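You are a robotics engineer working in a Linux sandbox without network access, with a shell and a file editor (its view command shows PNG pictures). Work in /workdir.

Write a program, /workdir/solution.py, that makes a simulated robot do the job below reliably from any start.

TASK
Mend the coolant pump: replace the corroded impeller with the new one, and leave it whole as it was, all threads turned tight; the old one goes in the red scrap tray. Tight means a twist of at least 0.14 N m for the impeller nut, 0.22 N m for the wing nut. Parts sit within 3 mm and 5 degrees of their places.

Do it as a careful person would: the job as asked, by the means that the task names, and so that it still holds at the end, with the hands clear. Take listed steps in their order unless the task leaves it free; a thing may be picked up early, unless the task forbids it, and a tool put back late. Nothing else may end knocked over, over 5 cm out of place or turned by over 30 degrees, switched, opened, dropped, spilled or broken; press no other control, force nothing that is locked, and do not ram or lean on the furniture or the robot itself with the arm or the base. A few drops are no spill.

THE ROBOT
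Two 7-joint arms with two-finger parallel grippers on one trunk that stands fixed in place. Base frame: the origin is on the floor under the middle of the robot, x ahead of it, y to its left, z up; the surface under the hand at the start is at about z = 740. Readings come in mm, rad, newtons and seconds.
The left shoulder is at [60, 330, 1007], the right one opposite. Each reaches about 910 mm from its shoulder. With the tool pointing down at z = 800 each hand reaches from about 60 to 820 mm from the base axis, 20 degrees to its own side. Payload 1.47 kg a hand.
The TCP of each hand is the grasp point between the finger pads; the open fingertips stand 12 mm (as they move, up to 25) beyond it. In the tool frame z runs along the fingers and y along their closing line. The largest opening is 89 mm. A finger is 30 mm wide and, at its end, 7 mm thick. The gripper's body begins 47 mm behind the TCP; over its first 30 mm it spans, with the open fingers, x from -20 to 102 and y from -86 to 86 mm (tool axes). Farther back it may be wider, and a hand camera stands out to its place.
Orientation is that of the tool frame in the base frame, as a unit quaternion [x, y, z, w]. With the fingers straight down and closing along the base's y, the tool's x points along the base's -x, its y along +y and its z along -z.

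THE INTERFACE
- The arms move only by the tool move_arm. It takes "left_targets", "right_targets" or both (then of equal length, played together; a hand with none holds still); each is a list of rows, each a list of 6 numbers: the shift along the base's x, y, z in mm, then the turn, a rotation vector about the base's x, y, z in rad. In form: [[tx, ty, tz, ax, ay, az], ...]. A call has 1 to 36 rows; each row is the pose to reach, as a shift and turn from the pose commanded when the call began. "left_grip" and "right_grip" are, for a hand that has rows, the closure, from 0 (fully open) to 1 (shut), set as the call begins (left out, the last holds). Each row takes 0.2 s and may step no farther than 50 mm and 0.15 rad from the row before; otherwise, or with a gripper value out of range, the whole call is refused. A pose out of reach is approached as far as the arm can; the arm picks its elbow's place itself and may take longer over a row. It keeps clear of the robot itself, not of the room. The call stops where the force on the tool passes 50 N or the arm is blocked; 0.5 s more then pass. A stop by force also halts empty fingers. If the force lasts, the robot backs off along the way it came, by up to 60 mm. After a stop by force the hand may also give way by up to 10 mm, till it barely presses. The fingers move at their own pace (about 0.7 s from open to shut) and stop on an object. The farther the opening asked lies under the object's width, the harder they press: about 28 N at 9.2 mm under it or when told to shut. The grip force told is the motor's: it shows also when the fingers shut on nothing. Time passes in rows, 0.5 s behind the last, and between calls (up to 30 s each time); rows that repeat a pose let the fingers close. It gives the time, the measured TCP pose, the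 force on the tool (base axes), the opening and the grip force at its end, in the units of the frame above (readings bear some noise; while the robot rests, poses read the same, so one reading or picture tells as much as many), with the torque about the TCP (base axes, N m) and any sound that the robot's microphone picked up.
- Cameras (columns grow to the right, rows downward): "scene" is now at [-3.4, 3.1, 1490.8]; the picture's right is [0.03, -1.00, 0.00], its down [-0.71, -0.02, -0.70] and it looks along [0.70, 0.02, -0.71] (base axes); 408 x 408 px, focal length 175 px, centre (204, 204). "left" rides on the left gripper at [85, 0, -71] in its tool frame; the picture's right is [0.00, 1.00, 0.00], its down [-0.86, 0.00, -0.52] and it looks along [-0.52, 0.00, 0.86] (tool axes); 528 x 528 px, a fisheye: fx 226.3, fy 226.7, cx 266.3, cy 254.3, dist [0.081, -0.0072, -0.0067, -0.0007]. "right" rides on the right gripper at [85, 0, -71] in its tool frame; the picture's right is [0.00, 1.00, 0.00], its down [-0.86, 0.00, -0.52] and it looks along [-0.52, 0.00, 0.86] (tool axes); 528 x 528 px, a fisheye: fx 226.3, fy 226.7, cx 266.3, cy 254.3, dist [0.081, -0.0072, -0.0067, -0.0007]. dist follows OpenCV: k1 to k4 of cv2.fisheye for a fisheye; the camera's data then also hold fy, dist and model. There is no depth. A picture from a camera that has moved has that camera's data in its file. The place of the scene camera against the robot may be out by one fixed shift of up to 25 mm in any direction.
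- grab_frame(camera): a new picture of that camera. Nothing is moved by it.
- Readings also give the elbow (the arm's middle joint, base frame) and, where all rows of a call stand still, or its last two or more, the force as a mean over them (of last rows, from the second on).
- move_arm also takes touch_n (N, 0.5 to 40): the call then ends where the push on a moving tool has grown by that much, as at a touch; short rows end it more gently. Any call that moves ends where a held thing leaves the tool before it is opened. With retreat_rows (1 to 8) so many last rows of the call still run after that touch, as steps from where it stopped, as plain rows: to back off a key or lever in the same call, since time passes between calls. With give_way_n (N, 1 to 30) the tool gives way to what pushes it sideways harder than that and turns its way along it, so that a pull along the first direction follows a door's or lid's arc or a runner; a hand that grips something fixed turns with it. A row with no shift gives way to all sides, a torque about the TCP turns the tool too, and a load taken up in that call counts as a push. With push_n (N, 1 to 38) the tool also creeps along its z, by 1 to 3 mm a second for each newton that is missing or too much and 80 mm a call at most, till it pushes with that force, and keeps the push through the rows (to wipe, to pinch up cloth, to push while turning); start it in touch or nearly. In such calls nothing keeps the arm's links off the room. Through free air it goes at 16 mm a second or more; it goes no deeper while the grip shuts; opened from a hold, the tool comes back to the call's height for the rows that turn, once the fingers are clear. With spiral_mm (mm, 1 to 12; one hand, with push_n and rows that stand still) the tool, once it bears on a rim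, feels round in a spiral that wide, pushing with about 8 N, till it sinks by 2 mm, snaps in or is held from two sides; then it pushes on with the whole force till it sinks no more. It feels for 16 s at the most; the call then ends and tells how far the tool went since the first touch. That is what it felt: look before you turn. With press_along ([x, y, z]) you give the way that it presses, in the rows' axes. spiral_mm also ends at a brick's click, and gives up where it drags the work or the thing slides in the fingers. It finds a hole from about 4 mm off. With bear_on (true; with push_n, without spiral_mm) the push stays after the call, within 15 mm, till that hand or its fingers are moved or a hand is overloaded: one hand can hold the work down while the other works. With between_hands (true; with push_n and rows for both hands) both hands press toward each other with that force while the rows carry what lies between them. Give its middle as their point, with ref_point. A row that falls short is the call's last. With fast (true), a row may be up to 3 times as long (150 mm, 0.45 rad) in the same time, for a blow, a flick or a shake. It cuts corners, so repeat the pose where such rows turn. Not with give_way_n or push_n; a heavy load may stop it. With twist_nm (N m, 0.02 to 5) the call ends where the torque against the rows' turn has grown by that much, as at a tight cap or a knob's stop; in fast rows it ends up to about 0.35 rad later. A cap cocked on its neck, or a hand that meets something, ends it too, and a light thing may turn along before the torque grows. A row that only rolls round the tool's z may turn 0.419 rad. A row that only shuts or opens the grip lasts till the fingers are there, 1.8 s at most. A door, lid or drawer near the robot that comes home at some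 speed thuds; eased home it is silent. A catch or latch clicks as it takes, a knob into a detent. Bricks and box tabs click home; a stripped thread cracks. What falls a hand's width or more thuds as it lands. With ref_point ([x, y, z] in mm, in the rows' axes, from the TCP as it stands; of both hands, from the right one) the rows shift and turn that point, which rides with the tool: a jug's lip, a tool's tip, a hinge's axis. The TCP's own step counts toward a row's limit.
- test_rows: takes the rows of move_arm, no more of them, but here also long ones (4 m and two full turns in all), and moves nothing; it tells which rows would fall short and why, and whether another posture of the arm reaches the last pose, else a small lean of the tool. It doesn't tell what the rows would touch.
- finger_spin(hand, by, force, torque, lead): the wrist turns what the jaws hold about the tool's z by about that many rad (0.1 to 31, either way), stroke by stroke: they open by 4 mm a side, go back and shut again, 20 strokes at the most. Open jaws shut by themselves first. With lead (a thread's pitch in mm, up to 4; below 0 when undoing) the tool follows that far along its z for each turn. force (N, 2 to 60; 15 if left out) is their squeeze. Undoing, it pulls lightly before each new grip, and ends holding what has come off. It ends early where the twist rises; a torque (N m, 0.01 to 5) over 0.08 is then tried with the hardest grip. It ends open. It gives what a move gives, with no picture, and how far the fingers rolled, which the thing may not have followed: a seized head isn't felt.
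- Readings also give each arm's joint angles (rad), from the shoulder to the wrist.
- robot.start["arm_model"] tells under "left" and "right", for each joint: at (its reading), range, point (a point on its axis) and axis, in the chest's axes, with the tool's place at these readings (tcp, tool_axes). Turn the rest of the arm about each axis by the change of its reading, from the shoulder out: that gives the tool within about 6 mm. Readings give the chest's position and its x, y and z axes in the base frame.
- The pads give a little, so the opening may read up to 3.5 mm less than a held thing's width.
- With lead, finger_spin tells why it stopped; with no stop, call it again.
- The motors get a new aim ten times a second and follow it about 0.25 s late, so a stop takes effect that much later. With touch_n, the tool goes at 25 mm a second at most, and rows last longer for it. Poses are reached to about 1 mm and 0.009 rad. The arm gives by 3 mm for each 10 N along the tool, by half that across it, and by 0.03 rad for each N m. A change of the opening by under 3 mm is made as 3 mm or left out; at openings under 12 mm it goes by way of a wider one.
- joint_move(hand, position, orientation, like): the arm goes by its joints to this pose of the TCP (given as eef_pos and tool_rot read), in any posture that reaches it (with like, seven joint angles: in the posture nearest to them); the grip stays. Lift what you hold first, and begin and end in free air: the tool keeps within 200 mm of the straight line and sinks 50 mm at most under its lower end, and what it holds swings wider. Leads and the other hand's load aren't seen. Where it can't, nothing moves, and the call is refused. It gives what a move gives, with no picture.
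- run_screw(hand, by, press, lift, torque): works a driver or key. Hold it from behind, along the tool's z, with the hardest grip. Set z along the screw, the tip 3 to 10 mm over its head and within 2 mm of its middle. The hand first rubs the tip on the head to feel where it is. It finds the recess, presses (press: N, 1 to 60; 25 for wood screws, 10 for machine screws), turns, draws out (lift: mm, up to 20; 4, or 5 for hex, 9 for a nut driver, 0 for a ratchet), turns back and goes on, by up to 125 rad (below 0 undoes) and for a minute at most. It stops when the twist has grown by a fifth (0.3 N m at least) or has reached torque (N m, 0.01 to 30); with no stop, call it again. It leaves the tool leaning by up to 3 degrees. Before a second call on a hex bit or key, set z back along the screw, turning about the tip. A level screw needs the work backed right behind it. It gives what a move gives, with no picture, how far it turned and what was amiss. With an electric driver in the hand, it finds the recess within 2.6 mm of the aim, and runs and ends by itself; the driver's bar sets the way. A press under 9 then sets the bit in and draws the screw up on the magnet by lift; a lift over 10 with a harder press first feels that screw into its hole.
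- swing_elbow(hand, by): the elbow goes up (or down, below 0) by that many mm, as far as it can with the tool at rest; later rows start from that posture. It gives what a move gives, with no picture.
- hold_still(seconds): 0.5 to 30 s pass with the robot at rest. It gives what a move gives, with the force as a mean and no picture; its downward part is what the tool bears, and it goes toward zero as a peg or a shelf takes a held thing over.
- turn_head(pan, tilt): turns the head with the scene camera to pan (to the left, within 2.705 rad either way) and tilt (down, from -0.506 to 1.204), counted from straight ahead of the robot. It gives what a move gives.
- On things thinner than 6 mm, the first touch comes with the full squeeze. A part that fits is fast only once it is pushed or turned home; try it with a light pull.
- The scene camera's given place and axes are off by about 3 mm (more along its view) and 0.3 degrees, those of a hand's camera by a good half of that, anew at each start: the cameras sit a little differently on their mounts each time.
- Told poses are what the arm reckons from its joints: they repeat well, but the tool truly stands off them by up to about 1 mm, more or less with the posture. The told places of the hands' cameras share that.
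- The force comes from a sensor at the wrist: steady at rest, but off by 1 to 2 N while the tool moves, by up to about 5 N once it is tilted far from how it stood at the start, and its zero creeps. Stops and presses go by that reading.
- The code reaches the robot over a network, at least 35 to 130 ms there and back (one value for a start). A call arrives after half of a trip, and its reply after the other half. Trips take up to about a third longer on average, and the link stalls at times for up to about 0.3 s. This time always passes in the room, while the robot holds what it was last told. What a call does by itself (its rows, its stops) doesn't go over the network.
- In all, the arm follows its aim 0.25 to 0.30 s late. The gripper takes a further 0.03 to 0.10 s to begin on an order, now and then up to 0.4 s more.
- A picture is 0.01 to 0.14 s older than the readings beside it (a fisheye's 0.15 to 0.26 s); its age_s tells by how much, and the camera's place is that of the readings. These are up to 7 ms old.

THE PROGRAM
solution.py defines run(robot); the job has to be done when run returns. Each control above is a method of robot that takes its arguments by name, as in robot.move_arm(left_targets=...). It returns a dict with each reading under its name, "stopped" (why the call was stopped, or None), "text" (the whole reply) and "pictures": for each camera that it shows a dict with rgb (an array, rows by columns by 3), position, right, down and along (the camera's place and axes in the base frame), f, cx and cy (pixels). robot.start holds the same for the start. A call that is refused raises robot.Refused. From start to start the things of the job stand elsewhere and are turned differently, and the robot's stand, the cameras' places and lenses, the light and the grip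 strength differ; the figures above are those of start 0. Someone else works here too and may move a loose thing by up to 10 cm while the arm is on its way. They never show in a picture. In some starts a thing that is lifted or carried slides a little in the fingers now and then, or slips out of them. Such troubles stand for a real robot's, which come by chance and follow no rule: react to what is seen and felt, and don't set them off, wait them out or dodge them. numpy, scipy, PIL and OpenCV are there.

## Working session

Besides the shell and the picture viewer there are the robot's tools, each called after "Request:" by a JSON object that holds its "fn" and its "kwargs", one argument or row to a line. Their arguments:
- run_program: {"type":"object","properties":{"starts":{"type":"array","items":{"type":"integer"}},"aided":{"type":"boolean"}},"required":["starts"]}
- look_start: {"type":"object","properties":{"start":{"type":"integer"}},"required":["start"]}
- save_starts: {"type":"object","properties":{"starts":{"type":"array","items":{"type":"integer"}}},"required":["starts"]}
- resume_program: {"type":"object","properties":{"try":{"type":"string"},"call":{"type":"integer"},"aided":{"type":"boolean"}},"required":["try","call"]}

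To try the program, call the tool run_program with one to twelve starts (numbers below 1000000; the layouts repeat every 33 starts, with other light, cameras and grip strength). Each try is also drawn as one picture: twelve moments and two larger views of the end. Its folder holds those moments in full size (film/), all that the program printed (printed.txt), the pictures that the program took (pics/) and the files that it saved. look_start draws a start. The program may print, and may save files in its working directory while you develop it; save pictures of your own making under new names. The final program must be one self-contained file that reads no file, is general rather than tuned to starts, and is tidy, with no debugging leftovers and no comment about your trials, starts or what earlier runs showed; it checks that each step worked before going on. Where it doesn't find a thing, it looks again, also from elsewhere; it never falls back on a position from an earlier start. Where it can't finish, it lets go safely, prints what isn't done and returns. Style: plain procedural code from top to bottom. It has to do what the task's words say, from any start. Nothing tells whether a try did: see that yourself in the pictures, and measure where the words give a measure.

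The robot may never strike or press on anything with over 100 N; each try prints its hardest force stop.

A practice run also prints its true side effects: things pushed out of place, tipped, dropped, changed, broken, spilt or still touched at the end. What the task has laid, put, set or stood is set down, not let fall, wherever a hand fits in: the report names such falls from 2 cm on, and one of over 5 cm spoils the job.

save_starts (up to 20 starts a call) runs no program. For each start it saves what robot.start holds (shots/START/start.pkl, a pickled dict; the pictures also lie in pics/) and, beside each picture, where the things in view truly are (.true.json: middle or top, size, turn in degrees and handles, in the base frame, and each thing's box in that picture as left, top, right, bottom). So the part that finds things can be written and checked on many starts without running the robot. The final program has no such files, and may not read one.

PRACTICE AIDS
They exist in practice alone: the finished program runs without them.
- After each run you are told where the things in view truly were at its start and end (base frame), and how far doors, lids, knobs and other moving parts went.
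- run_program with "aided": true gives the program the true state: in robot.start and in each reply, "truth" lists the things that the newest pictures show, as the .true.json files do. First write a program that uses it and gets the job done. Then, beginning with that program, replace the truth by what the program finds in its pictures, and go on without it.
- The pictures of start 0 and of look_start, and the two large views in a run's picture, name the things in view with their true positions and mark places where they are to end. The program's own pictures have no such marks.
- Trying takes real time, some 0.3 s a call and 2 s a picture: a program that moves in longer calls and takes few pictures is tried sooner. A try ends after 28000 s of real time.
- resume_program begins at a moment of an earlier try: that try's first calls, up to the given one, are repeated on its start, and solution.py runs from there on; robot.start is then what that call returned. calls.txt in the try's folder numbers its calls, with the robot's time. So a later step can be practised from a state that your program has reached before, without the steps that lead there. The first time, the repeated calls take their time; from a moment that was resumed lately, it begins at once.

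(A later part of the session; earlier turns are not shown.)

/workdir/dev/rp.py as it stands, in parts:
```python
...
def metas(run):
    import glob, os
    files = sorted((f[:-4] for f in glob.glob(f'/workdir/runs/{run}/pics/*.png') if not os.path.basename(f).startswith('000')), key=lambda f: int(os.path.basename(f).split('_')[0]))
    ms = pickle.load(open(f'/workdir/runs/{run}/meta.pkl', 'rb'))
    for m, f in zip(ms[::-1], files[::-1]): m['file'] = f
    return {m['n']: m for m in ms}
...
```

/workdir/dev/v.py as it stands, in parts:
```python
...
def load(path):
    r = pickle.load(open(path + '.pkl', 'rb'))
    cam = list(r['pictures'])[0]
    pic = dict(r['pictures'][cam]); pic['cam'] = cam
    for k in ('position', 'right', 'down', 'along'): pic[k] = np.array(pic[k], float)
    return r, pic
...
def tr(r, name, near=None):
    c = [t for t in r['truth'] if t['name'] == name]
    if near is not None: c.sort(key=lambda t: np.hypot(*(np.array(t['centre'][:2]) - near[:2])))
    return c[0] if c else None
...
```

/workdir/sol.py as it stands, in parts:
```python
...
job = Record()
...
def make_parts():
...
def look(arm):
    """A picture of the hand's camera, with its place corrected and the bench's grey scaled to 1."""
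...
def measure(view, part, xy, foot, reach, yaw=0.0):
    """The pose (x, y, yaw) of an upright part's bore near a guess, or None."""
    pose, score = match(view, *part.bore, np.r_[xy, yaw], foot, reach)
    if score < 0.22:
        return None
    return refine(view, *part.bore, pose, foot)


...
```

```bash
cd /workdir && sed -n 500,705p runs/021_start2/log.txt | grep -v "<< match" | cut -c1-170
```

```text
  << cover_yaw() = 4.713 
  << inspect(cover) = True (386.0 -23.2) T(385 -22 758) y-90.0 t0
>> grasp (right cover -3.1 0.0)
#358 t635 r n1 p(386.2 -22.8 823.7) y-3.14 l0.004 F(-0.3 0.5 -0.3) M(-0.07 -0.05 0.00) g55.9 j70.0  
#359 t637 r n9 to4 p(386.4 -23.0 778.8) y-3.14 l0.004 F(-0.5 0.5 0.1) M(-0.05 -0.07 0.01) g55.9 j7-0.0  
#360 t639 r n1 G0 p(386.3 -23.1 778.5) y-3.14 l0.002 F(-0.9 0.4 0.9) M(-0.17 -0.10 0.00) g35.9 j7-0.0  
#361 pic right
  << measure(cover) = (385.88 -24.99 4.72) 
  << cover_yaw() = 4.714 
  << in_hand(right) = (0.426 1.885 7.852) T(385 -23 758) y-90.0 t0
  << grasp(right cover) = True 
  << fetch(right cover) = None 
>> offer (right cover -3.1 (0.0 0.0))
#362 t640 r n4 p(386.2 -23.8 900.7) y-3.14 l0.004 F(0.0 0.7 -2.0) M(-0.10 0.01 0.00) g35.9 j70.1  
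#363 t643 r n6 p(585.3 -99.9 900.6) y-3.14 l0.004 F(-0.6 0.3 -1.6) M(-0.04 -0.08 0.01) g35.9 j7-0.1  
#364 t645 r n2 p(585.4 -100.9 901.0) y-3.14 l0.004 F(-0.4 0.6 -2.1) M(-0.07 -0.04 0.01) g35.9 j7-0.1  
#365 pic right
  << measure(cover) = (585.99 -103.53 4.72) 
  << cover_yaw() = 4.714 
  << in_hand(right) = (-0.584 2.635 7.851) T(585 -102 880) y-90.0 t0
  << offer(right cover) = False 
>> park (right right)
  << free_spot(right cover right) = ((385.85 -21.31) -3.14) 
>> set_down (right (385.9 -21.3) 740.0 -3.1)
#366 t647 r n6 p(386.0 -21.2 900.9) y-3.14 l0.004 F(-0.5 0.6 -1.7) M(-0.07 -0.07 0.01) g35.9 j70.1  
#367 t649 r n3 p(386.0 -21.8 823.4) y-3.14 l0.004 F(-0.3 0.7 -2.0) M(-0.09 -0.05 0.01) g35.9 j70.0  
#368 t651 r n7 to4 p(386.2 -21.6 790.9) y-3.14 l0.004 F(-0.5 0.3 -1.8) M(-0.03 -0.06 0.01) g35.9 j7-0.0  
#369 t653 r n10 to3 p(386.1 -21.2 778.2) y-3.14 l0.004 F(-0.1 -0.3 -0.5) M(0.08 -0.05 -0.01) g35.9 j7-0.0 STOP:stopped in row 9 (right hand): the force on the tool change
#370 t654 r n1 G56 p(386.0 -21.1 778.2) y-3.14 l0.002 F(-0.3 0.1 -0.2) M(-0.01 -0.04 0.01) g55.9 j7-0.0  
#371 t655 r n2 p(385.6 -21.3 823.5) y-3.14 l0.003 F(-0.4 0.8 -0.4) M(-0.12 -0.04 0.01) g55.9 j70.0  
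  << set_down(right) = True 
  << park(right right) = None 
>> fetch (right cover)
#372 t656 r n2 G56 p(385.9 -21.4 823.2) y-3.14 l0.002 F(-0.3 0.5 -0.5) M(-0.07 -0.04 0.00) g55.9 j70.0  
#373 pic right
  << measure(cover) = (385.19 -22.47 4.71) 
  << cover_yaw() = 4.714 
  << inspect(cover) = True (385.2 -22.5) T(385 -21 758) y-90.0 t0
>> grasp (right cover -3.1 0.0)
#374 t657 r n1 p(385.4 -22.5 823.3) y-3.14 l0.002 F(0.0 0.6 -0.6) M(-0.08 0.00 0.00) g55.9 j70.0  
#375 t660 r n9 to4 p(385.1 -22.8 778.6) y-3.14 l0.002 F(-0.5 0.5 0.7) M(-0.08 -0.07 0.01) g55.9 j7-0.0  
#376 t662 r n1 G0 p(384.8 -22.7 778.6) y-3.14 l0.000 F(-1.1 0.6 1.2) M(-0.25 -0.06 -0.04) g35.9 j7-0.0  
#377 pic right
  << measure(cover) = (385.09 -24.60 4.71) 
  << cover_yaw() = 4.713 
  << in_hand(right) = (-0.289 1.900 7.853) T(385 -23 758) y-90.0 t0
  << grasp(right cover) = True 
  << fetch(right cover) = None 
>> offer (right cover -3.1 (0.0 0.0))
#378 t663 r n4 p(385.2 -23.1 900.6) y-3.14 l0.003 F(-0.5 0.7 -1.7) M(-0.09 -0.07 0.01) g35.9 j70.1  
#379 t665 r n6 p(586.0 -100.1 900.2) y-3.14 l0.002 F(-0.3 0.6 -2.0) M(-0.07 -0.05 0.01) g35.9 j7-0.1  
#380 t666 r n2 p(585.7 -101.3 900.7) y-3.14 l0.002 F(-0.3 0.7 -1.9) M(-0.10 -0.05 0.01) g35.9 j7-0.1  
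#381 pic right
  << measure(cover) = (586.65 -103.07 4.72) 
  << cover_yaw() = 4.710 
  << in_hand(right) = (-0.940 1.770 7.847) T(586 -102 880) y-90.0 t0
#382 t667 r n1 p(584.8 -99.1 901.0) y-3.13 l0.002 F(0.0 0.4 -1.6) M(-0.06 0.00 0.01) g35.9 j7-0.1  
#383 t669 r n4 to4 p(584.9 -99.3 881.3) y-3.13 l0.002 F(-0.7 0.6 -1.4) M(-0.06 -0.10 0.00) g35.9 j7-0.1  
  << offer(right cover) = True 
>> put_on (right cover)
#384 t673 r n20 to5 p(585.3 -99.7 857.4) y-3.13 l0.002 F(-0.4 0.3 0.1) M(-0.01 -0.06 -0.03) g35.9 j7-0.2 STOP:stopped in row 20 (right hand): the force on the tool change
#385 t674 r n1 G56 p(584.5 -99.6 857.5) y-3.13 l0.002 F(-0.1 0.8 0.1) M(-0.11 -0.01 0.01) g55.9 j7-0.2  
  << put_on(right cover) = True 
#386 t675 r n2 p(584.7 -99.4 900.6) y-3.13 l0.003 F(-0.5 0.5 -0.3) M(-0.06 -0.07 0.00) g55.9 j7-0.1  
==== STEP 10 tighten one wing nut (call 386, t675)
>> fetch (right second_wing_nut)
#387 t677 r n6 G50 p(485.4 -240.6 900.4) y-3.13 l0.004 F(-0.6 0.2 -0.1) M(-0.02 -0.08 0.00) g49.9 j7-0.4  
#388 t679 r n3 p(485.9 -241.7 900.9) y2.27 l0.006 F(-0.2 0.6 0.1) M(-0.07 -0.04 0.00) g49.9 j70.4  
#389 t680 r n4 p(485.8 -241.2 812.6) y2.28 l0.004 F(-0.4 0.4 0.1) M(-0.04 -0.06 0.01) g49.9 j70.3  
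#390 pic right
  << measure(second_wing_nut) = (487.27 -243.41 -0.87) 
  << inspect(second_wing_nut) = True (487.3 -243.4) T(426 -161 750) y-95.0 t0 T(486 -242 750) y-57.0 t0
>> grasp (right second_wing_nut -4.0 0.0)
#391 t681 r n1 p(487.0 -243.5 812.7) y2.28 l0.004 F(-0.4 0.3 0.2) M(-0.03 -0.06 0.01) g49.9 j70.3  
#392 t684 r n9 to4 p(487.5 -243.1 767.6) y2.28 l0.004 F(-0.2 0.4 -0.1) M(-0.05 -0.04 0.01) g49.9 j70.3  
#393 t685 r n1 G0 p(487.3 -243.3 767.3) y2.28 l0.004 F(-0.2 0.4 -0.2) M(-0.05 -0.04 0.01) g16.1 j70.3  
#394 pic right
  << measure(second_wing_nut) = (487.23 -244.82 -0.86) 
  << in_hand(right) = (-1.110 1.033 3.142) T(426 -161 750) y-95.0 t0 T(486 -242 750) y-57.0 t0
  << grasp(right second_wing_nut) = True 
  << fetch(right second_wing_nut) = None 
>> offer (right second_wing_nut -1.6 (0.0 0.0))
#395 t687 r n4 p(486.9 -243.3 901.0) y2.28 l0.004 F(-0.5 0.7 0.1) M(-0.07 -0.07 0.01) g16.1 j70.4  
#396 t688 r n6 p(487.5 -243.2 900.3) y-1.57 l0.003 F(0.1 0.4 0.0) M(-0.04 0.01 0.01) g16.1 j7-1.7  
#397 t690 r n4 p(585.4 -160.0 900.9) y-1.57 l0.002 F(0.2 0.3 0.2) M(-0.05 0.01 0.01) g16.1 j7-1.6  
#398 t691 r n2 p(585.5 -159.8 900.7) y-1.57 l0.003 F(-0.1 0.7 -0.3) M(-0.09 -0.02 0.01) g16.1 j7-1.6  
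#399 pic right
  << measure(second_wing_nut) = (586.20 -163.04 1.57) 
  << in_hand(right) = (3.241 0.708 3.142) T(426 -161 750) y-95.0 t0 T(586 -162 883) y82.0 t0
  << offer(right second_wing_nut) = False 
>> park (right right)
  << free_spot(right second_wing_nut right) = ((485.85 -241.31) -0.87) 
>> set_down (right (485.9 -241.3) 740.0 -0.9)
#400 t694 r n4 p(486.5 -240.7 901.5) y-1.57 l0.003 F(0.0 0.4 -0.1) M(-0.04 -0.01 0.01) g16.1 j7-1.6  
#401 t695 r n2 p(486.7 -240.3 901.2) y-0.87 l0.000 F(-0.2 0.7 -0.4) M(-0.08 -0.04 0.01) g16.1 j7-2.2  
#402 t696 r n4 p(485.9 -241.0 812.7) y-0.87 l0.000 F(-0.5 0.5 -0.2) M(-0.07 -0.07 0.00) g16.1 j7-1.7  
#403 t698 r n7 to4 p(486.3 -240.8 780.8) y-0.87 l0.000 F(-0.2 0.6 0.1) M(-0.08 -0.03 0.00) g16.1 j7-1.6  
#404 t701 r n10 to3 p(486.3 -240.8 767.6) y-0.87 l0.002 F(-0.3 0.5 0.8) M(-0.08 -0.04 0.01) g16.1 j7-1.6 STOP:stopped in row 9 (right hand): the force on the tool changed
#405 t703 r n1 G50 p(486.3 -240.8 767.5) y-0.87 l0.000 F(-0.3 0.6 0.2) M(-0.08 -0.04 0.01) g49.7 j7-1.6  
#406 t704 r n2 p(485.8 -241.0 812.8) y-0.87 l0.002 F(-0.5 0.1 0.2) M(-0.01 -0.08 -0.01) g49.7 j7-1.7  
  << set_down(right) = True 
  << park(right right) = None 
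>> fetch (right second_wing_nut)
#407 t705 r n3 G50 p(485.9 -240.9 812.5) y-0.87 l0.000 F(-0.4 0.5 -0.1) M(-0.06 -0.06 0.00) g49.9 j7-1.7  
#408 pic right
  << measure(second_wing_nut) = (488.07 -243.70 2.27) 
  << inspect(second_wing_nut) = True (488.1 -243.7) T(426 -161 750) y-95.0 t0 T(487 -242 750) y122.0 t0
>> grasp (right second_wing_nut -0.9 0.0)
#409 t706 r n1 p(488.2 -243.9 812.5) y-0.87 l0.000 F(-0.5 0.7 -0.1) M(-0.10 -0.07 0.00) g49.7 j7-1.7  
#410 t709 r n9 to4 p(488.3 -243.4 767.1) y-0.87 l0.000 F(0.1 0.5 0.0) M(-0.07 0.02 0.01) g49.9 j7-1.6  
#411 t710 r n1 G0 p(488.1 -243.7 767.0) y-0.87 l0.000 F(-0.1 0.5 -0.1) M(-0.08 0.00 0.00) g16.1 j7-1.6  
#412 pic right
  << measure(second_wing_nut) = (488.34 -244.27 2.27) 
  << in_hand(right) = (0.593 -0.186 3.142) T(426 -161 750) y-95.0 t0 T(487 -243 750) y122.0 t0
  << grasp(right second_wing_nut) = True 
  << fetch(right second_wing_nut) = None 
>> offer (right second_wing_nut -1.6 (0.0 0.0))
#413 t712 r n4 p(488.2 -243.6 900.7) y-0.87 l0.000 F(-0.6 0.5 -0.1) M(-0.06 -0.10 0.01) g16.1 j7-2.2  
#414 t713 r n2 p(488.1 -243.7 900.5) y-1.57 l0.000 F(-0.8 0.6 -0.4) M(-0.08 -0.13 0.00) g16.1 j7-1.6  
#415 t714 r n4 p(586.0 -160.1 899.8) y-1.57 l0.004 F(0.0 0.7 -0.2) M(-0.11 -0.02 0.00) g16.1 j7-1.6  
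#416 t715 r n2 p(585.5 -159.9 900.0) y-1.57 l0.004 F(-0.1 0.7 -0.5) M(-0.10 -0.03 0.01) g16.1 j7-1.6  
#417 pic right
  << measure(second_wing_nut) = (586.09 -160.41 1.57) 
  << in_hand(right) = (0.515 0.586 3.142) T(426 -161 750) y-95.0 t0 T(585 -159 884) y82.0 t0
#418 t716 r n1 p(584.3 -158.8 899.9) y-1.57 l0.004 F(-0.1 0.4 -0.5) M(-0.04 -0.02 0.00) g16.1 j7-1.6  
#419 t718 r n7 to4 p(584.8 -158.9 867.1) y-1.57 l0.002 F(-0.5 0.7 -0.1) M(-0.10 -0.09 0.00) g16.1 j7-1.7  
  << offer(right second_wing_nut) = True 
>> screw_on (right second_wing_nut)
#420 t720 r n8 to4 p(585.0 -160.1 859.9) y-1.57 l0.006 F(-0.6 0.2 0.1) M(-0.15 -0.02 -0.02) g15.6 j7-1.7 STOP:stopped in row 8 (right hand): the force on the tool changed
#421 t723 r n11 p(585.0 -159.2 859.4) y1.58 l0.003 F(-1.1 0.6 1.5) M(-0.09 -0.07 0.03) g16.1 j71.2  
#422 t724 r n2 p(585.0 -159.2 859.4) y1.58 l0.004 F(2.5 2.5 -4.7) M(-0.09 -0.20 0.03) g16.1 j71.2  
#423 t725 r n1 p(585.0 -159.3 859.4) y1.58 l0.004 F(-0.1 3.1 0.0) M(-0.07 -0.15 0.02) g16.1 j71.2  
#424 t726 r n1 G50 p(585.0 -160.1 859.6) y1.58 l0.004 F(-0.2 0.6 0.0) M(-0.08 -0.03 0.01) g49.7 j71.2  
#425 t729 r n9 G50 p(585.8 -159.3 860.6) y-1.56 l0.003 F(-0.4 1.0 -0.1) M(-0.12 -0.07 0.00) g49.9 j7-1.7  
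#426 t730 r n1 G0 p(585.2 -160.0 860.1) y-1.57 l0.006 F(-2.5 0.1 0.1) M(-0.10 0.10 -0.02) g16.1 j7-1.7  
#427 t733 r n8 tw0.12 p(585.0 -159.3 859.4) y1.57 l0.004 F(-1.0 -0.3 -0.4) M(-0.06 -0.04 0.04) g16.1 j71.2  
#428 t736 r n9 G50 p(585.2 -159.2 859.1) y-1.56 l0.003 F(-0.5 0.4 -0.1) M(-0.05 -0.08 -0.01) g49.7 j7-1.7  
#429 t737 r n1 G0 p(585.0 -159.6 859.2) y-1.57 l0.003 F(-2.1 0.7 0.3) M(-0.09 -0.04 -0.03) g16.1 j7-1.7  
#430 t740 r n8 tw0.12 p(584.9 -159.3 858.8) y1.57 l0.004 F(-0.9 0.0 -0.2) M(-0.07 -0.06 0.01) g16.1 j71.2  
#431 t742 r n9 G50 p(585.2 -159.1 859.0) y-1.56 l0.006 F(-0.8 0.5 0.4) M(-0.06 -0.12 0.01) g49.7 j7-1.7  
#432 t744 r n1 G0 p(585.0 -159.3 859.1) y-1.57 l0.004 F(-2.1 0.5 0.3) M(-0.07 -0.03 -0.02) g16.1 j7-1.7  
#433 t747 r n8 tw0.12 p(584.8 -159.5 858.5) y1.57 l0.004 F(-0.5 0.1 -0.3) M(-0.08 -0.08 -0.01) g16.1 j71.2  
#434 t750 r n9 G50 p(585.0 -159.7 858.5) y-1.57 l0.003 F(-0.4 0.3 -0.3) M(-0.03 -0.06 0.00) g49.7 j7-1.7  
#435 t751 r n1 G0 p(585.0 -159.7 858.5) y-1.57 l0.003 F(-1.8 0.5 -0.2) M(-0.07 -0.08 -0.02) g16.1 j7-1.7  
#436 t754 r n8 tw0.12 p(585.0 -159.5 857.8) y1.57 l0.002 F(-1.0 -0.3 0.2) M(-0.12 -0.01 0.03) g16.1 j71.2  
#437 t756 r n9 G50 p(585.4 -160.0 857.7) y-1.57 l0.002 F(-0.1 0.1 0.0) M(0.00 -0.02 0.02) g49.7 j7-1.7  
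#438 t758 r n1 G0 p(585.1 -159.8 857.6) y-1.57 l0.004 F(-1.1 0.2 0.3) M(-0.04 -0.02 -0.02) g16.1 j7-1.7  
#439 t761 r n8 tw0.12 p(585.0 -159.4 857.1) y1.58 l0.003 F(0.4 -0.1 0.1) M(-0.02 0.07 0.02) g16.1 j71.2  
#440 t764 r n9 G50 p(585.4 -158.9 857.3) y-1.57 l0.003 F(0.1 0.4 0.0) M(-0.06 -0.01 0.00) g49.7 j7-1.7  
#441 t765 r n1 G0 p(585.1 -159.2 857.3) y-1.57 l0.004 F(-1.8 0.6 0.2) M(-0.10 -0.02 0.01) g16.1 j7-1.7  
#442 t768 r n8 tw0.12 p(585.0 -159.8 856.8) y1.57 l0.002 F(-1.9 -0.3 0.3) M(-0.04 -0.05 0.04) g16.1 j71.2  
#443 t771 r n9 G50 p(585.5 -159.7 857.0) y-1.56 l0.003 F(-0.6 0.2 0.2) M(0.00 -0.10 0.01) g49.7 j7-1.7  
#444 t772 r n1 G0 p(585.1 -159.8 856.7) y-1.57 l0.003 F(-1.7 0.6 -0.5) M(-0.09 -0.06 0.01) g16.1 j7-1.7  
#445 t774 r n8 tw0.12 p(585.1 -159.3 856.0) y1.57 l0.002 F(-1.3 -0.5 -0.2) M(-0.07 0.00 0.05) g16.1 j71.2  
#446 t777 r n9 G50 p(585.5 -159.6 855.7) y-1.56 l0.004 F(-0.6 0.5 0.4) M(-0.06 -0.10 0.02) g49.7 j7-1.7  
#447 t778 r n1 G0 p(585.0 -159.8 855.7) y-1.57 l0.004 F(-1.3 0.7 0.1) M(-0.09 -0.01 0.02) g16.1 j7-1.7  
#448 t781 r n8 tw0.12 p(585.0 -159.2 855.1) y1.57 l0.006 F(-1.2 -0.1 0.2) M(-0.01 0.00 -0.02) g16.1 j71.2  
#449 t784 r n9 G50 p(584.6 -159.6 855.0) y-1.57 l0.000 F(-0.6 0.3 -0.2) M(-0.03 -0.09 0.00) g49.7 j7-1.7  
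#450 t785 r n1 G0 p(585.0 -159.7 855.2) y-1.57 l0.003 F(-2.7 -0.4 0.4) M(-0.01 -0.03 0.01) g16.1 j7-1.7  
#451 t788 r n8 tw0.12 p(584.9 -159.4 854.6) y1.57 l0.004 F(-0.3 -0.5 -0.2) M(-0.02 0.05 0.01) g16.1 j71.2  
#452 t791 r n9 G50 p(585.1 -159.0 854.2) y-1.56 l0.006 F(-0.4 0.2 -0.3) M(-0.01 -0.07 0.01) g49.7 j7-1.7  
#453 t792 r n1 G0 p(585.2 -159.1 854.5) y-1.57 l0.004 F(-0.6 0.4 0.1) M(-0.04 -0.05 0.02) g16.1 j7-1.7  
#454 t798 r n19 tw0.12 p(585.0 -160.0 853.7) y1.57 l0.004 F(0.0 0.2 -0.1) M(-0.07 -0.03 0.00) g16.1 j71.2  
#455 t801 r n9 G50 p(585.2 -159.6 853.6) y-1.57 l0.000 F(-0.1 0.6 0.0) M(-0.06 -0.02 0.01) g49.7 j7-1.7  
#456 t802 r n1 G0 p(585.1 -159.7 853.6) y-1.57 l0.000 F(-0.1 0.5 -0.2) M(-0.04 0.05 0.02) g16.1 j7-1.7  
#457 t807 r n19 tw0.12 p(584.9 -159.2 853.8) y1.96 l0.000 F(-1.2 0.9 -0.1) M(-0.14 -0.03 0.00) g16.1 j70.9 STOP:stopped in row 19 (right hand): the torque grew by the amo
>> tighten (right second_wing_nut)
#458 t808 r n1 p(585.0 -159.2 853.8) y1.90 l0.002 F(-1.0 0.5 0.1) M(-0.06 0.03 0.05) g16.1 j70.9  
#459 t808 r n1 p(585.0 -159.2 853.8) y1.84 l0.003 F(-0.3 0.6 -0.1) M(-0.02 -0.10 0.11) g16.1 j71.0  
#460 t809 r n1 p(585.0 -159.2 853.8) y1.78 l0.002 F(-0.2 0.2 0.0) M(-0.04 -0.04 0.16) g15.6 j71.0  
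#461 t810 r n1 p(585.0 -159.1 853.8) y1.72 l0.002 F(-0.4 0.0 -0.1) M(-0.02 -0.03 0.18) g15.6 j71.1  
#462 t811 r n1 p(585.0 -159.0 853.8) y1.66 l0.000 F(-0.3 0.5 -0.1) M(-0.07 0.00 0.18) g16.1 j71.1  
#463 t812 r n1 p(585.0 -158.9 853.8) y1.60 l0.000 F(-0.5 0.4 -0.5) M(-0.09 -0.05 0.15) g16.1 j71.2  
#464 t813 r n1 p(585.0 -159.1 853.8) y1.54 l0.000 F(0.1 0.0 -0.3) M(-0.06 -0.18 0.26) g16.1 j71.3  
#465 t814 r n1 p(585.0 -159.1 853.8) y1.49 l0.000 F(-0.8 0.4 -0.4) M(-0.09 -0.23 0.26) g16.1 j71.3  
#466 t814 r n1 p(585.0 -159.1 853.8) y1.43 l0.002 F(0.3 -0.1 -0.1) M(-0.06 -0.10 0.37) g16.1 j71.4  
#467 t815 r n1 p(585.0 -159.1 853.8) y1.37 l0.002 F(-0.6 -0.3 -0.2) M(-0.08 -0.12 0.48) g16.1 j71.4  
  << tighten(right second_wing_nut) = True 
#468 t816 r n1 G50 p(585.0 -159.1 853.7) y1.36 l0.002 F(-0.7 0.5 -0.1) M(-0.05 -0.13 0.02) g49.9 j71.4  
  << screw_on(right second_wing_nut) = True 
#469 t818 r n2 p(584.5 -159.5 900.3) y1.36 l0.004 F(-0.4 0.7 -0.4) M(-0.08 -0.07 0.01) g49.9 j71.5  
==== STEP 11 tighten the other wing nut (call 469, t818)
>> fetch (right first_wing_nut)
#470 t819 r n5 G50 p(425.4 -161.7 899.9) y1.36 l0.004 F(-0.5 0.6 -0.1) M(-0.06 -0.08 0.01) g49.9 j71.4  
```

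```bash
cd /workdir/dev && cat > c1.py <<'E'
from rp import *
from scipy.spatial.transform import Rotation as R
ms = metas('021_start2')
for n, m in ms.items():
    pic = json.load(open(m['file'] + '.json'))
    r = R.from_quat(m['rot'])
    d = np.array(pic['position']) - m['pos']
    A = np.array([pic['right'], pic['down'], pic['along']])
    mm = r.as_matrix(); yaw = np.arctan2(-mm[0, 1], mm[1, 1])
    print(n, m['cam'], 'yaw %.2f' % yaw, 'tool', r.inv().apply(d), 'world', d - r.apply([85, 0, -71]), np.round(r.inv().apply(A).ravel(), 3).tolist())
E
python3 c1.py
```

```text
7 left yaw -3.14 tool [ 85.36  -0.11 -70.47] world [ 0.36  0.11 -0.53] [-0.001, 1.0, 0.002, -0.857, 0.0, -0.516, -0.516, -0.002, 0.857]
11 right yaw -3.14 tool [ 85.6    1.64 -70.4 ] world [ 0.6  -1.64 -0.6 ] [0.0, 1.0, 0.001, -0.856, 0.001, -0.517, -0.517, -0.001, 0.856]
16 right yaw -1.57 tool [ 83.3    0.7  -70.74] world [ 0.7  -1.7  -0.26] [-0.001, 1.0, -0.001, -0.857, -0.001, -0.515, -0.515, 0.001, 0.857]
21 right yaw 1.57 tool [ 86.7   -0.4  -70.74] world [ 0.4  -1.7  -0.26] [0.0, 1.0, 0.003, -0.856, 0.002, -0.517, -0.517, -0.002, 0.856]
26 right yaw -3.14 tool [ 85.49   1.64 -70.9 ] world [ 0.5  -1.64 -0.1 ] [-0.001, 1.0, 0.0, -0.857, -0.001, -0.515, -0.515, -0.001, 0.857]
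219 right yaw -2.43 tool [ 84.43   1.67 -70.86] world [ 0.66 -1.64 -0.14] [-0.0, 1.0, 0.0, -0.856, -0.0, -0.516, -0.516, -0.0, 0.856]
229 right yaw -3.14 tool [ 85.54   1.43 -70.92] world [ 0.54 -1.42 -0.07] [-0.001, 1.0, 0.001, -0.857, 0.0, -0.516, -0.516, -0.002, 0.857]
233 right yaw 2.17 tool [ 86.56   0.77 -70.57] world [ 0.24 -1.72 -0.44] [0.0, 1.0, 0.002, -0.856, 0.001, -0.517, -0.517, -0.001, 0.856]
238 right yaw 3.14 tool [ 85.62   1.12 -70.65] world [ 0.62 -1.12 -0.36] [0.001, 1.0, -0.0, -0.857, 0.001, -0.516, -0.516, 0.001, 0.857]
242 right yaw 2.29 tool [ 86.44   0.7  -70.77] world [ 0.42 -1.54 -0.23] [-0.0, 1.0, 0.001, -0.857, 0.0, -0.516, -0.516, -0.001, 0.857]
246 right yaw 2.29 tool [ 86.35   0.35 -70.57] world [ 0.62 -1.24 -0.43] [0.0, 1.0, 0.001, -0.857, 0.001, -0.516, -0.516, -0.001, 0.857]
251 right yaw -1.57 tool [ 83.7    0.6  -70.78] world [ 0.6  -1.3  -0.22] [-0.0, 1.0, -0.0, -0.856, -0.0, -0.517, -0.517, 0.0, 0.856]
260 right yaw -1.52 tool [ 83.81   0.09 -70.69] world [ 0.15 -1.19 -0.31] [-0.001, 1.0, -0.002, -0.856, -0.002, -0.516, -0.516, 0.002, 0.856]
264 right yaw -1.52 tool [ 83.4    0.04 -70.68] world [ 0.12 -1.59 -0.32] [0.001, 1.0, -0.0, -0.856, 0.001, -0.517, -0.517, 0.001, 0.856]
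269 right yaw -1.57 tool [ 83.7    0.64 -70.48] world [ 0.64 -1.3  -0.52] [-0.002, 1.0, -0.003, -0.856, -0.003, -0.517, -0.517, 0.001, 0.856]
290 right yaw -1.52 tool [ 83.69   0.22 -70.9 ] world [ 0.29 -1.3  -0.1 ] [0.001, 1.0, -0.002, -0.856, -0.001, -0.517, -0.517, 0.002, 0.856]
294 right yaw -1.52 tool [ 83.58   0.42 -70.7 ] world [ 0.49 -1.4  -0.29] [0.001, 1.0, 0.001, -0.856, 0.001, -0.517, -0.517, -0.0, 0.856]
299 right yaw -1.57 tool [ 83.6    0.28 -70.8 ] world [ 0.28 -1.4  -0.2 ] [-0.001, 1.0, -0.001, -0.856, -0.001, -0.517, -0.517, 0.001, 0.856]
357 right yaw -3.14 tool [ 85.5    1.32 -70.7 ] world [ 0.5  -1.32 -0.3 ] [-0.001, 1.0, 0.001, -0.857, -0.0, -0.516, -0.516, -0.001, 0.857]
361 right yaw -3.14 tool [ 85.39   1.58 -70.6 ] world [ 0.4  -1.58 -0.4 ] [-0.001, 1.0, -0.0, -0.857, -0.001, -0.516, -0.516, -0.0, 0.857]
365 right yaw -3.14 tool [ 86.59   2.13 -69.89] world [ 1.6  -2.12 -1.1 ] [-0.001, 1.0, 0.001, -0.856, -0.0, -0.517, -0.517, -0.002, 0.856]
373 right yaw -3.14 tool [ 85.3    1.21 -70.8 ] world [ 0.3  -1.21 -0.2 ] [0.001, 1.0, 0.0, -0.857, 0.001, -0.516, -0.516, 0.0, 0.857]
377 right yaw -3.14 tool [ 85.5    1.27 -70.8 ] world [ 0.5  -1.27 -0.2 ] [0.0, 1.0, -0.0, -0.857, 0.0, -0.516, -0.516, 0.001, 0.857]
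381 right yaw -3.14 tool [ 85.59   1.68 -70.7 ] world [ 0.6  -1.68 -0.3 ] [-0.001, 1.0, 0.001, -0.857, -0.001, -0.516, -0.516, -0.002, 0.857]
390 right yaw 2.28 tool [ 86.4    0.73 -70.7 ] world [ 0.35 -1.54 -0.3 ] [0.0, 1.0, 0.003, -0.856, 0.002, -0.517, -0.517, -0.002, 0.856]
394 right yaw 2.28 tool [ 86.62   0.78 -70.6 ] world [ 0.45 -1.74 -0.4 ] [0.001, 1.0, 0.002, -0.856, 0.002, -0.517, -0.517, -0.001, 0.856]
399 right yaw -1.57 tool [ 83.5    0.36 -70.4 ] world [ 0.36 -1.5  -0.6 ] [0.0, 1.0, -0.002, -0.856, -0.001, -0.518, -0.518, 0.002, 0.856]
408 right yaw -0.87 tool [ 83.53  -0.77 -70.6 ] world [ 0.37 -1.62 -0.4 ] [0.0, 1.0, -0.002, -0.855, -0.001, -0.518, -0.518, 0.002, 0.856]
412 right yaw -0.87 tool [ 83.69  -0.5  -70.7 ] world [ 0.47 -1.32 -0.3 ] [0.0, 1.0, -0.001, -0.855, -0.0, -0.518, -0.518, 0.001, 0.855]
417 right yaw -1.57 tool [ 83.8    0.34 -70.72] world [ 0.34 -1.2  -0.28] [0.0, 1.0, 0.0, -0.856, 0.0, -0.518, -0.518, -0.0, 0.856]
473 right yaw 1.22 tool [ 86.19  -1.12 -71.24] world [ 0.64 -1.5   0.24] [0.001, 1.0, 0.002, -0.856, 0.002, -0.518, -0.518, -0.001, 0.856]
477 right yaw 1.22 tool [ 86.2   -0.56 -70.84] world [ 0.12 -1.32 -0.16] [-0.001, 1.0, 0.002, -0.856, -0.0, -0.518, -0.518, -0.003, 0.856]
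482 right yaw -1.58 tool [ 83.5    0.11 -70.5 ] world [ 0.1 -1.5 -0.5] [0.001, 1.0, -0.0, -0.856, 0.0, -0.517, -0.517, 0.001, 0.856]
491 right yaw -1.52 tool [ 83.57   0.2  -70.71] world [ 0.27 -1.41 -0.29] [0.0, 1.0, -0.003, -0.856, -0.001, -0.517, -0.517, 0.002, 0.856]
496 right yaw -1.52 tool [ 83.52   0.29 -70.55] world [ 0.37 -1.47 -0.45] [0.001, 1.0, -0.001, -0.857, 0.001, -0.516, -0.516, 0.002, 0.857]
501 right yaw -1.57 tool [ 83.3    0.67 -70.8 ] world [ 0.68 -1.7  -0.2 ] [0.0, 1.0, -0.001, -0.856, -0.001, -0.517, -0.517, 0.001, 0.856]
556 right yaw -3.14 tool [ 85.46   1.65 -70.67] world [ 0.46 -1.65 -0.33] [-0.001, 1.0, 0.001, -0.857, -0.0, -0.515, -0.515, -0.001, 0.857]
559 right yaw -3.14 tool [ 85.4    1.65 -70.69] world [ 0.4  -1.65 -0.3 ] [-0.001, 1.0, 0.001, -0.856, 0.0, -0.517, -0.517, -0.001, 0.856]
```

```bash
cd /workdir/dev && cat v.py | head -40; python3 - <<'E'
import pickle, numpy as np
p = pickle.load(open('/workdir/runs/018_start1/cal0.pkl', 'rb'))
print(type(p), list(p.keys()))
for k, v in p.items():
    if k != 'rgb': print(k, str(v)[:300])
E
grep -n "grab_frame" -A12 base.py | head -60
```

```text
import numpy as np, cv2, pickle
def load(path):
    r = pickle.load(open(path + '.pkl', 'rb'))
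    cam = list(r['pictures'])[0]
    pic = dict(r['pictures'][cam]); pic['cam'] = cam
    for k in ('position', 'right', 'down', 'along'): pic[k] = np.array(pic[k], float)
    return r, pic
def project(pic, pts):
    d = pts - pic['position']
    x, y, z = d @ pic['right'], d @ pic['down'], d @ pic['along']
    r = np.hypot(x, y) + 1e-9
    a = np.arctan2(r, z)
    s = a * np.polyval([*pic['dist'][::-1], 1], a * a) / r
    return pic['cx'] + pic['f'] * s * x, pic['cy'] + pic['fy'] * s * y
def plan(pic, c, z, half, res):
    g = np.arange(-round(half / res), round(half / res) + 1) * res
    X, Y = np.meshgrid(c[0] + g, c[1] + g)
    u, v = project(pic, np.dstack([X, Y, np.full_like(X, z)]))
    return cv2.remap(pic['rgb'], u.astype('f4'), v.astype('f4'), cv2.INTER_CUBIC)
def tr(r, name, near=None):
    c = [t for t in r['truth'] if t['name'] == name]
    if near is not None: c.sort(key=lambda t: np.hypot(*(np.array(t['centre'][:2]) - near[:2])))
    return c[0] if c else None
def sheet(ims, cols, out='/workdir/tmp/m.png'):
    ims = list(ims)
    while len(ims) % cols: ims.append(np.zeros_like(ims[0]))
    cv2.imwrite(out, np.vstack([np.hstack(ims[i:i+cols]) for i in range(0, len(ims), cols)])[..., ::-1])
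<class 'dict'> ['stopped', 'text', 'taken', 'truth', 'pictures', 'clock', 'left_eef_pos', 'left_tool_rot', 'left_ft_force', 'left_mean force', 'left_moment', 'left_finger_gap', 'left_finger_force', 'left_joint angles', 'left_elbow', 'right_eef_pos', 'right_tool_rot', 'right_ft_force', 'right_mean force', 'right_moment', 'right_finger_gap', 'right_finger_force', 'right_joint angles', 'right_elbow', "left joints allow a turn about the tool's z of", 'chest position', 'chest axes', 'head pan, tilt']
stopped None
text taken
taken 
truth [{'name': 'new impeller', 'centre': [680.0, -156.0, 753.0], 'size': [57.0, 57.0, 25.0], 'yaw': -177.0, 'tilt': 0, 'foot_top_z': [740.0, 765.0]}, {'name': 'pump cover', 'centre': [585.0, 50.0, 837.0], 'size': [146.0, 82.0, 36.0], 'yaw': -90.0, 'tilt': 0, 'foot_top_z': [819.0, 855.0]}, {'name': 'impel
pictures {'left': {'position': array([502.3,  33. , 965.3]), 'right': array([-2.007e-01,  9.796e-01, -9.000e-04]), 'down': array([0.8398, 0.1725, 0.5148]), 'along': array([ 0.5046,  0.1027, -0.8573]), 'f': 226.3, 'cx': 266.3, 'cy': 254.3, 'fy': 226.7, 'dist': array([ 0.081 , -0.0072, -0.0067, -0.0007]), 'mod
clock 5.5
left_eef_pos [585.2, 50.2, 894.8]
left_tool_rot [-0.101, 0.995, 0.0, -0.001]
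left_ft_force [-0.1, 0.0, 0.0]
left_mean force [0.25, -0.02, -0.23]
left_moment [-0.01, -0.02, 0.0]
left_finger_gap 88.8
left_finger_force 0.0
left_joint angles [0.634, 0.49, -0.178, 1.597, 0.098, 1.065, -2.512]
left_elbow [214.1, 228.8, 1240.9]
right_eef_pos [330.1, -379.7, 1020.0]
right_tool_rot [0.148, 0.989, -0.001, -0.001]
right_ft_force [0.0, 0.1, 0.3]
right_mean force [0.0, 0.09, 0.37]
right_moment [-0.02, 0.0, 0.0]
right_finger_gap 88.8
right_finger_force 0.0
right_joint angles [0.775, -0.963, -0.641, 2.459, -0.513, 1.545, -2.456]
right_elbow [-73.0, -504.0, 1208.9]
left joints allow a turn about the tool's z of [0.698, -6.109]
chest position [-0.2, -0.1, 1007.0]
chest axes [[1.0, 0.0, 0.0], [0.0, 1.0, 0.0], [0.0, 0.0, 1.0]]
head pan, tilt [0.058, 0.881]
84:    r = S['robot'].grab_frame(camera=cam)
85-    pic = r['pictures'][cam]
86-    r = dict(r); r.update({k: v for k, v in S['last'].items() if k not in r})
87-    pickle.dump(r, open(f'{name}.pkl', 'wb'))
88-    cv2.imwrite(f'{name}.png', pic['rgb'][..., ::-1])
89-    return r
90-
91-def truth(name, r=None):
92-    r = r or S['robot'].start
93-    return [t for t in r['truth'] if t['name'] == name]
94-
95-def pt(r, name, near=None):
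96-    for t in r.get('truth', []):
```

```bash
cd /workdir/dev && cat > c2.py <<'E'
from rp import *
import v as V, glob
from scipy.spatial.transform import Rotation as R
from scipy.optimize import least_squares
S.make_parts()
for run in sorted(glob.glob('/workdir/runs/018_*')):
    rays = []
    for k in range(4):
        r, pic = V.load(f'{run}/cal{k}')
        h = pic['cam']; rot = R.from_quat(r[h + '_tool_rot']); tcp = np.array(r[h + '_eef_pos'])
        A = np.array([pic['right'], pic['down'], pic['along']])
        job.robot = Record(grab_frame=lambda camera: {'pictures': {camera: pic}}); job.reply = r
        pic2 = {a: b for a, b in pic.items()}
        view = S.look(Record(name=h, bias=np.zeros(3), lens=None))
        c = np.array(V.tr(r, 'pump cover')['centre'][:2])
        pose = S.measure(view, job.cover, c, 819, 12)
        rays.append((tcp, rot, rot.inv().apply(A), A @ (np.r_[pose[:2], 855] - view.position), pic['position']))
        m = rot.as_matrix()
        print('   yaw %.2f' % np.arctan2(-m[0, 1], m[1, 1]), 'world', pic['position'] - tcp - rot.apply([85, 0, -71]), 'roterr', np.round(1000 * R.from_matrix(A.T @ np.linalg.inv(rot.apply([[0,1,0],[-.8567,0,-.5158],[-.5158,0,.8567]]).T)).as_rotvec(), 1), 'tcp-c', tcp[:2] - c)
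    A0 = rays[0][2]
    def miss(x):
        out = []
        for tcp, rot, A, ray, _ in rays:
            eye = tcp + rot.apply(np.array([85, 0, -71]) + x[2:]); d = rot.apply(A0.T @ ray)
            out += list((eye + d * (855 - eye[2]) / d[2])[:2] - x[:2])
        return np.r_[out, 0.05 * x[2:]]
    f = least_squares(miss, np.r_[c, 0, 0, 0])
    print(run[-8:], h, 'c-true', f.x[:2] - c, 'lens', f.x[2:], 'res', f.fun[:8], 'f', pic['f'])
E
python3 c2.py
```

```text
   yaw 0.20 world [ 0.22 -0.13 -0.67] roterr [-0.9 -1.1 -0.2] tcp-c [0.2 0.2]
   yaw 1.57 world [ 0.06 -0.1  -0.58] roterr [ 0.7  0.  -0.2] tcp-c [-0.3  0. ]
   yaw -3.14 world [ 0.14  0.15 -0.97] roterr [-0.8  2.2 -0.3] tcp-c [ 0.3 -0.2]
   yaw -1.57 world [ 0.34  0.3  -0.48] roterr [-2.2 -1.6 -1.2] tcp-c [-0.3 -0.5]
8_start1 left c-true [ 0.09 -0.32] lens [-0.45  1.34  0.8 ] res [ 0.16  0.36  0.05 -0.45 -0.13  0.18 -0.09 -0.09] f 226.3
   yaw 0.20 world [-0.25  0.22 -0.34] roterr [-0.6 -2.2 -0.3] tcp-c [-0.3  0.1]
   yaw 1.57 world [-0.18 -0.1  -0.3 ] roterr [ 0.6  0.5 -1.8] tcp-c [-0.2  0.1]
   yaw 3.14 world [ 0.   -0.02 -0.2 ] roterr [-1.9  0.9 -0.2] tcp-c [-0.2  0.3]
   yaw -1.57 world [ 0.06  0.   -0.4 ] roterr [-1.7  1.1 -2.1] tcp-c [ 0.  -0.2]
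_start14 left c-true [-0.09  0.51] lens [-0.7  -0.24 -0.35] res [-0.04  0.15 -0.02 -0.14  0.05  0.18  0.01 -0.19] f 226.3
   yaw 0.20 world [-0.15  0.12 -0.44] roterr [-0.3 -1.3 -0.2] tcp-c [ 0.2 -0.7]
   yaw 1.57 world [-0.1   0.2  -0.32] roterr [1.4 0.2 0.2] tcp-c [ 0.2 -0.3]
   yaw 3.14 world [ 0.39  0.24 -0.44] roterr [0.9 3.5 1.4] tcp-c [ 0.3 -0.2]
   yaw -1.57 world [ 0.3   0.5  -0.44] roterr [-2.8  1.   0. ] tcp-c [ 0.4 -0.3]
_start19 left c-true [0.45 0.38] lens [-0.89  2.38  0.33] res [ 0.19  0.15 -0.16 -0.13  0.18  0.07 -0.21 -0.09] f 226.3
   yaw -0.20 world [ 0.31  0.89 -0.05] roterr [ 0.7 -0.6 -0.3] tcp-c [-0.4  0.5]
   yaw -1.57 world [ 0.66  0.9  -0.54] roterr [-1.7  0.7  2.5] tcp-c [0.2 0.2]
   yaw -3.14 world [ 0.74  0.83 -0.37] roterr [ 0.   1.6 -1. ] tcp-c [ 0.  -0.2]
   yaw 1.57 world [ 0.5   0.6  -0.56] roterr [3.7 0.1 0.1] tcp-c [-0.2  0.2]
_start37 right c-true [-0.09  0.21] lens [0.12 2.14 1.02] res [-0.24  0.26  0.06 -0.4   0.07  0.18  0.1  -0.04] f 226.3
   yaw 0.20 world [-0.09 -0.09 -0.55] roterr [ 2.4 -2.1 -0.6] tcp-c [-0.6  0.4]
   yaw 1.57 world [ 0.02  0.1  -0.32] roterr [ 0.7 -0.7 -1.4] tcp-c [0.3 0.2]
   yaw -3.14 world [-0.1   0.04 -0.2 ] roterr [-0.3  0.7 -0.6] tcp-c [-0.1 -0.3]
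   yaw -1.57 world [-0.16  0.3  -0.42] roterr [-0.9 -0.8 -0.7] tcp-c [0.2 0.1]
_start44 left c-true [-0.18  0.04] lens [-1.84  0.3  -0.18] res [-0.21 -0.07 -0.09  0.22  0.26  0.1   0.04 -0.25] f 226.3
   yaw 0.20 world [-0.31 -0.07 -0.17] roterr [ 1.  -1.7  1.2] tcp-c [ 0.  -0.5]
   yaw 1.57 world [-0.26  0.1  -0.7 ] roterr [ 1.  -1.7  1.4] tcp-c [-0.1 -0.5]
   yaw 3.14 world [ 0.  -0.2 -0.8] roterr [1.  1.7 0.6] tcp-c [-0.3 -0.3]
   yaw -1.57 world [-0.44 -0.1  -0.4 ] roterr [-1.1 -0.5 -0.7] tcp-c [ 0.7 -0.5]
_start60 left c-true [-0.03  0.18] lens [-1.78 -2.12 -1.18] res [-0.35 -0.04  0.14 -0.03 -0.17  0.27  0.38 -0.2 ] f 226.3
   yaw -0.20 world [-0.46  1.26 -0.35] roterr [ 0.9 -2.  -2. ] tcp-c [0.1 0.4]
   yaw -1.57 world [ 0.44  1.1  -0.2 ] roterr [-1.6 -1.  -3.4] tcp-c [0.  0.2]
   yaw 3.14 world [ 0.3   1.32 -0.4 ] roterr [-1.3  0.8 -0. ] tcp-c [0.  0.4]
   yaw 1.57 world [ 0.34  1.   -0.58] roterr [2.5 0.5 0.1] tcp-c [-0.4  0.6]
8_start7 right c-true [ 0.57 -0.13] lens [-0.98  0.3   0.3 ] res [ 0.3   0.14 -0.25 -0.11  0.17  0.17 -0.22 -0.21] f 226.3
   yaw -0.20 world [ 1.21 -0.09 -0.29] roterr [-0.1 -2.2 -0.5] tcp-c [-0.1  0. ]
   yaw -1.57 world [ 1.3  -0.1  -0.36] roterr [-1.3 -1.9 -0.6] tcp-c [-0.5  0.3]
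   yaw 3.14 world [ 1.48 -0.38 -0.34] roterr [2.1 0.7 0.4] tcp-c [0.  0.5]
   yaw 1.57 world [ 1.18 -0.3  -0.16] roterr [ 3.1 -0.2  0.5] tcp-c [-0.2  0.4]
_start75 right c-true [0.25 0.01] lens [-2.2   0.77 -0.43] res [-0.02  0.19 -0.   -0.23  0.03  0.18 -0.   -0.14] f 226.3
```

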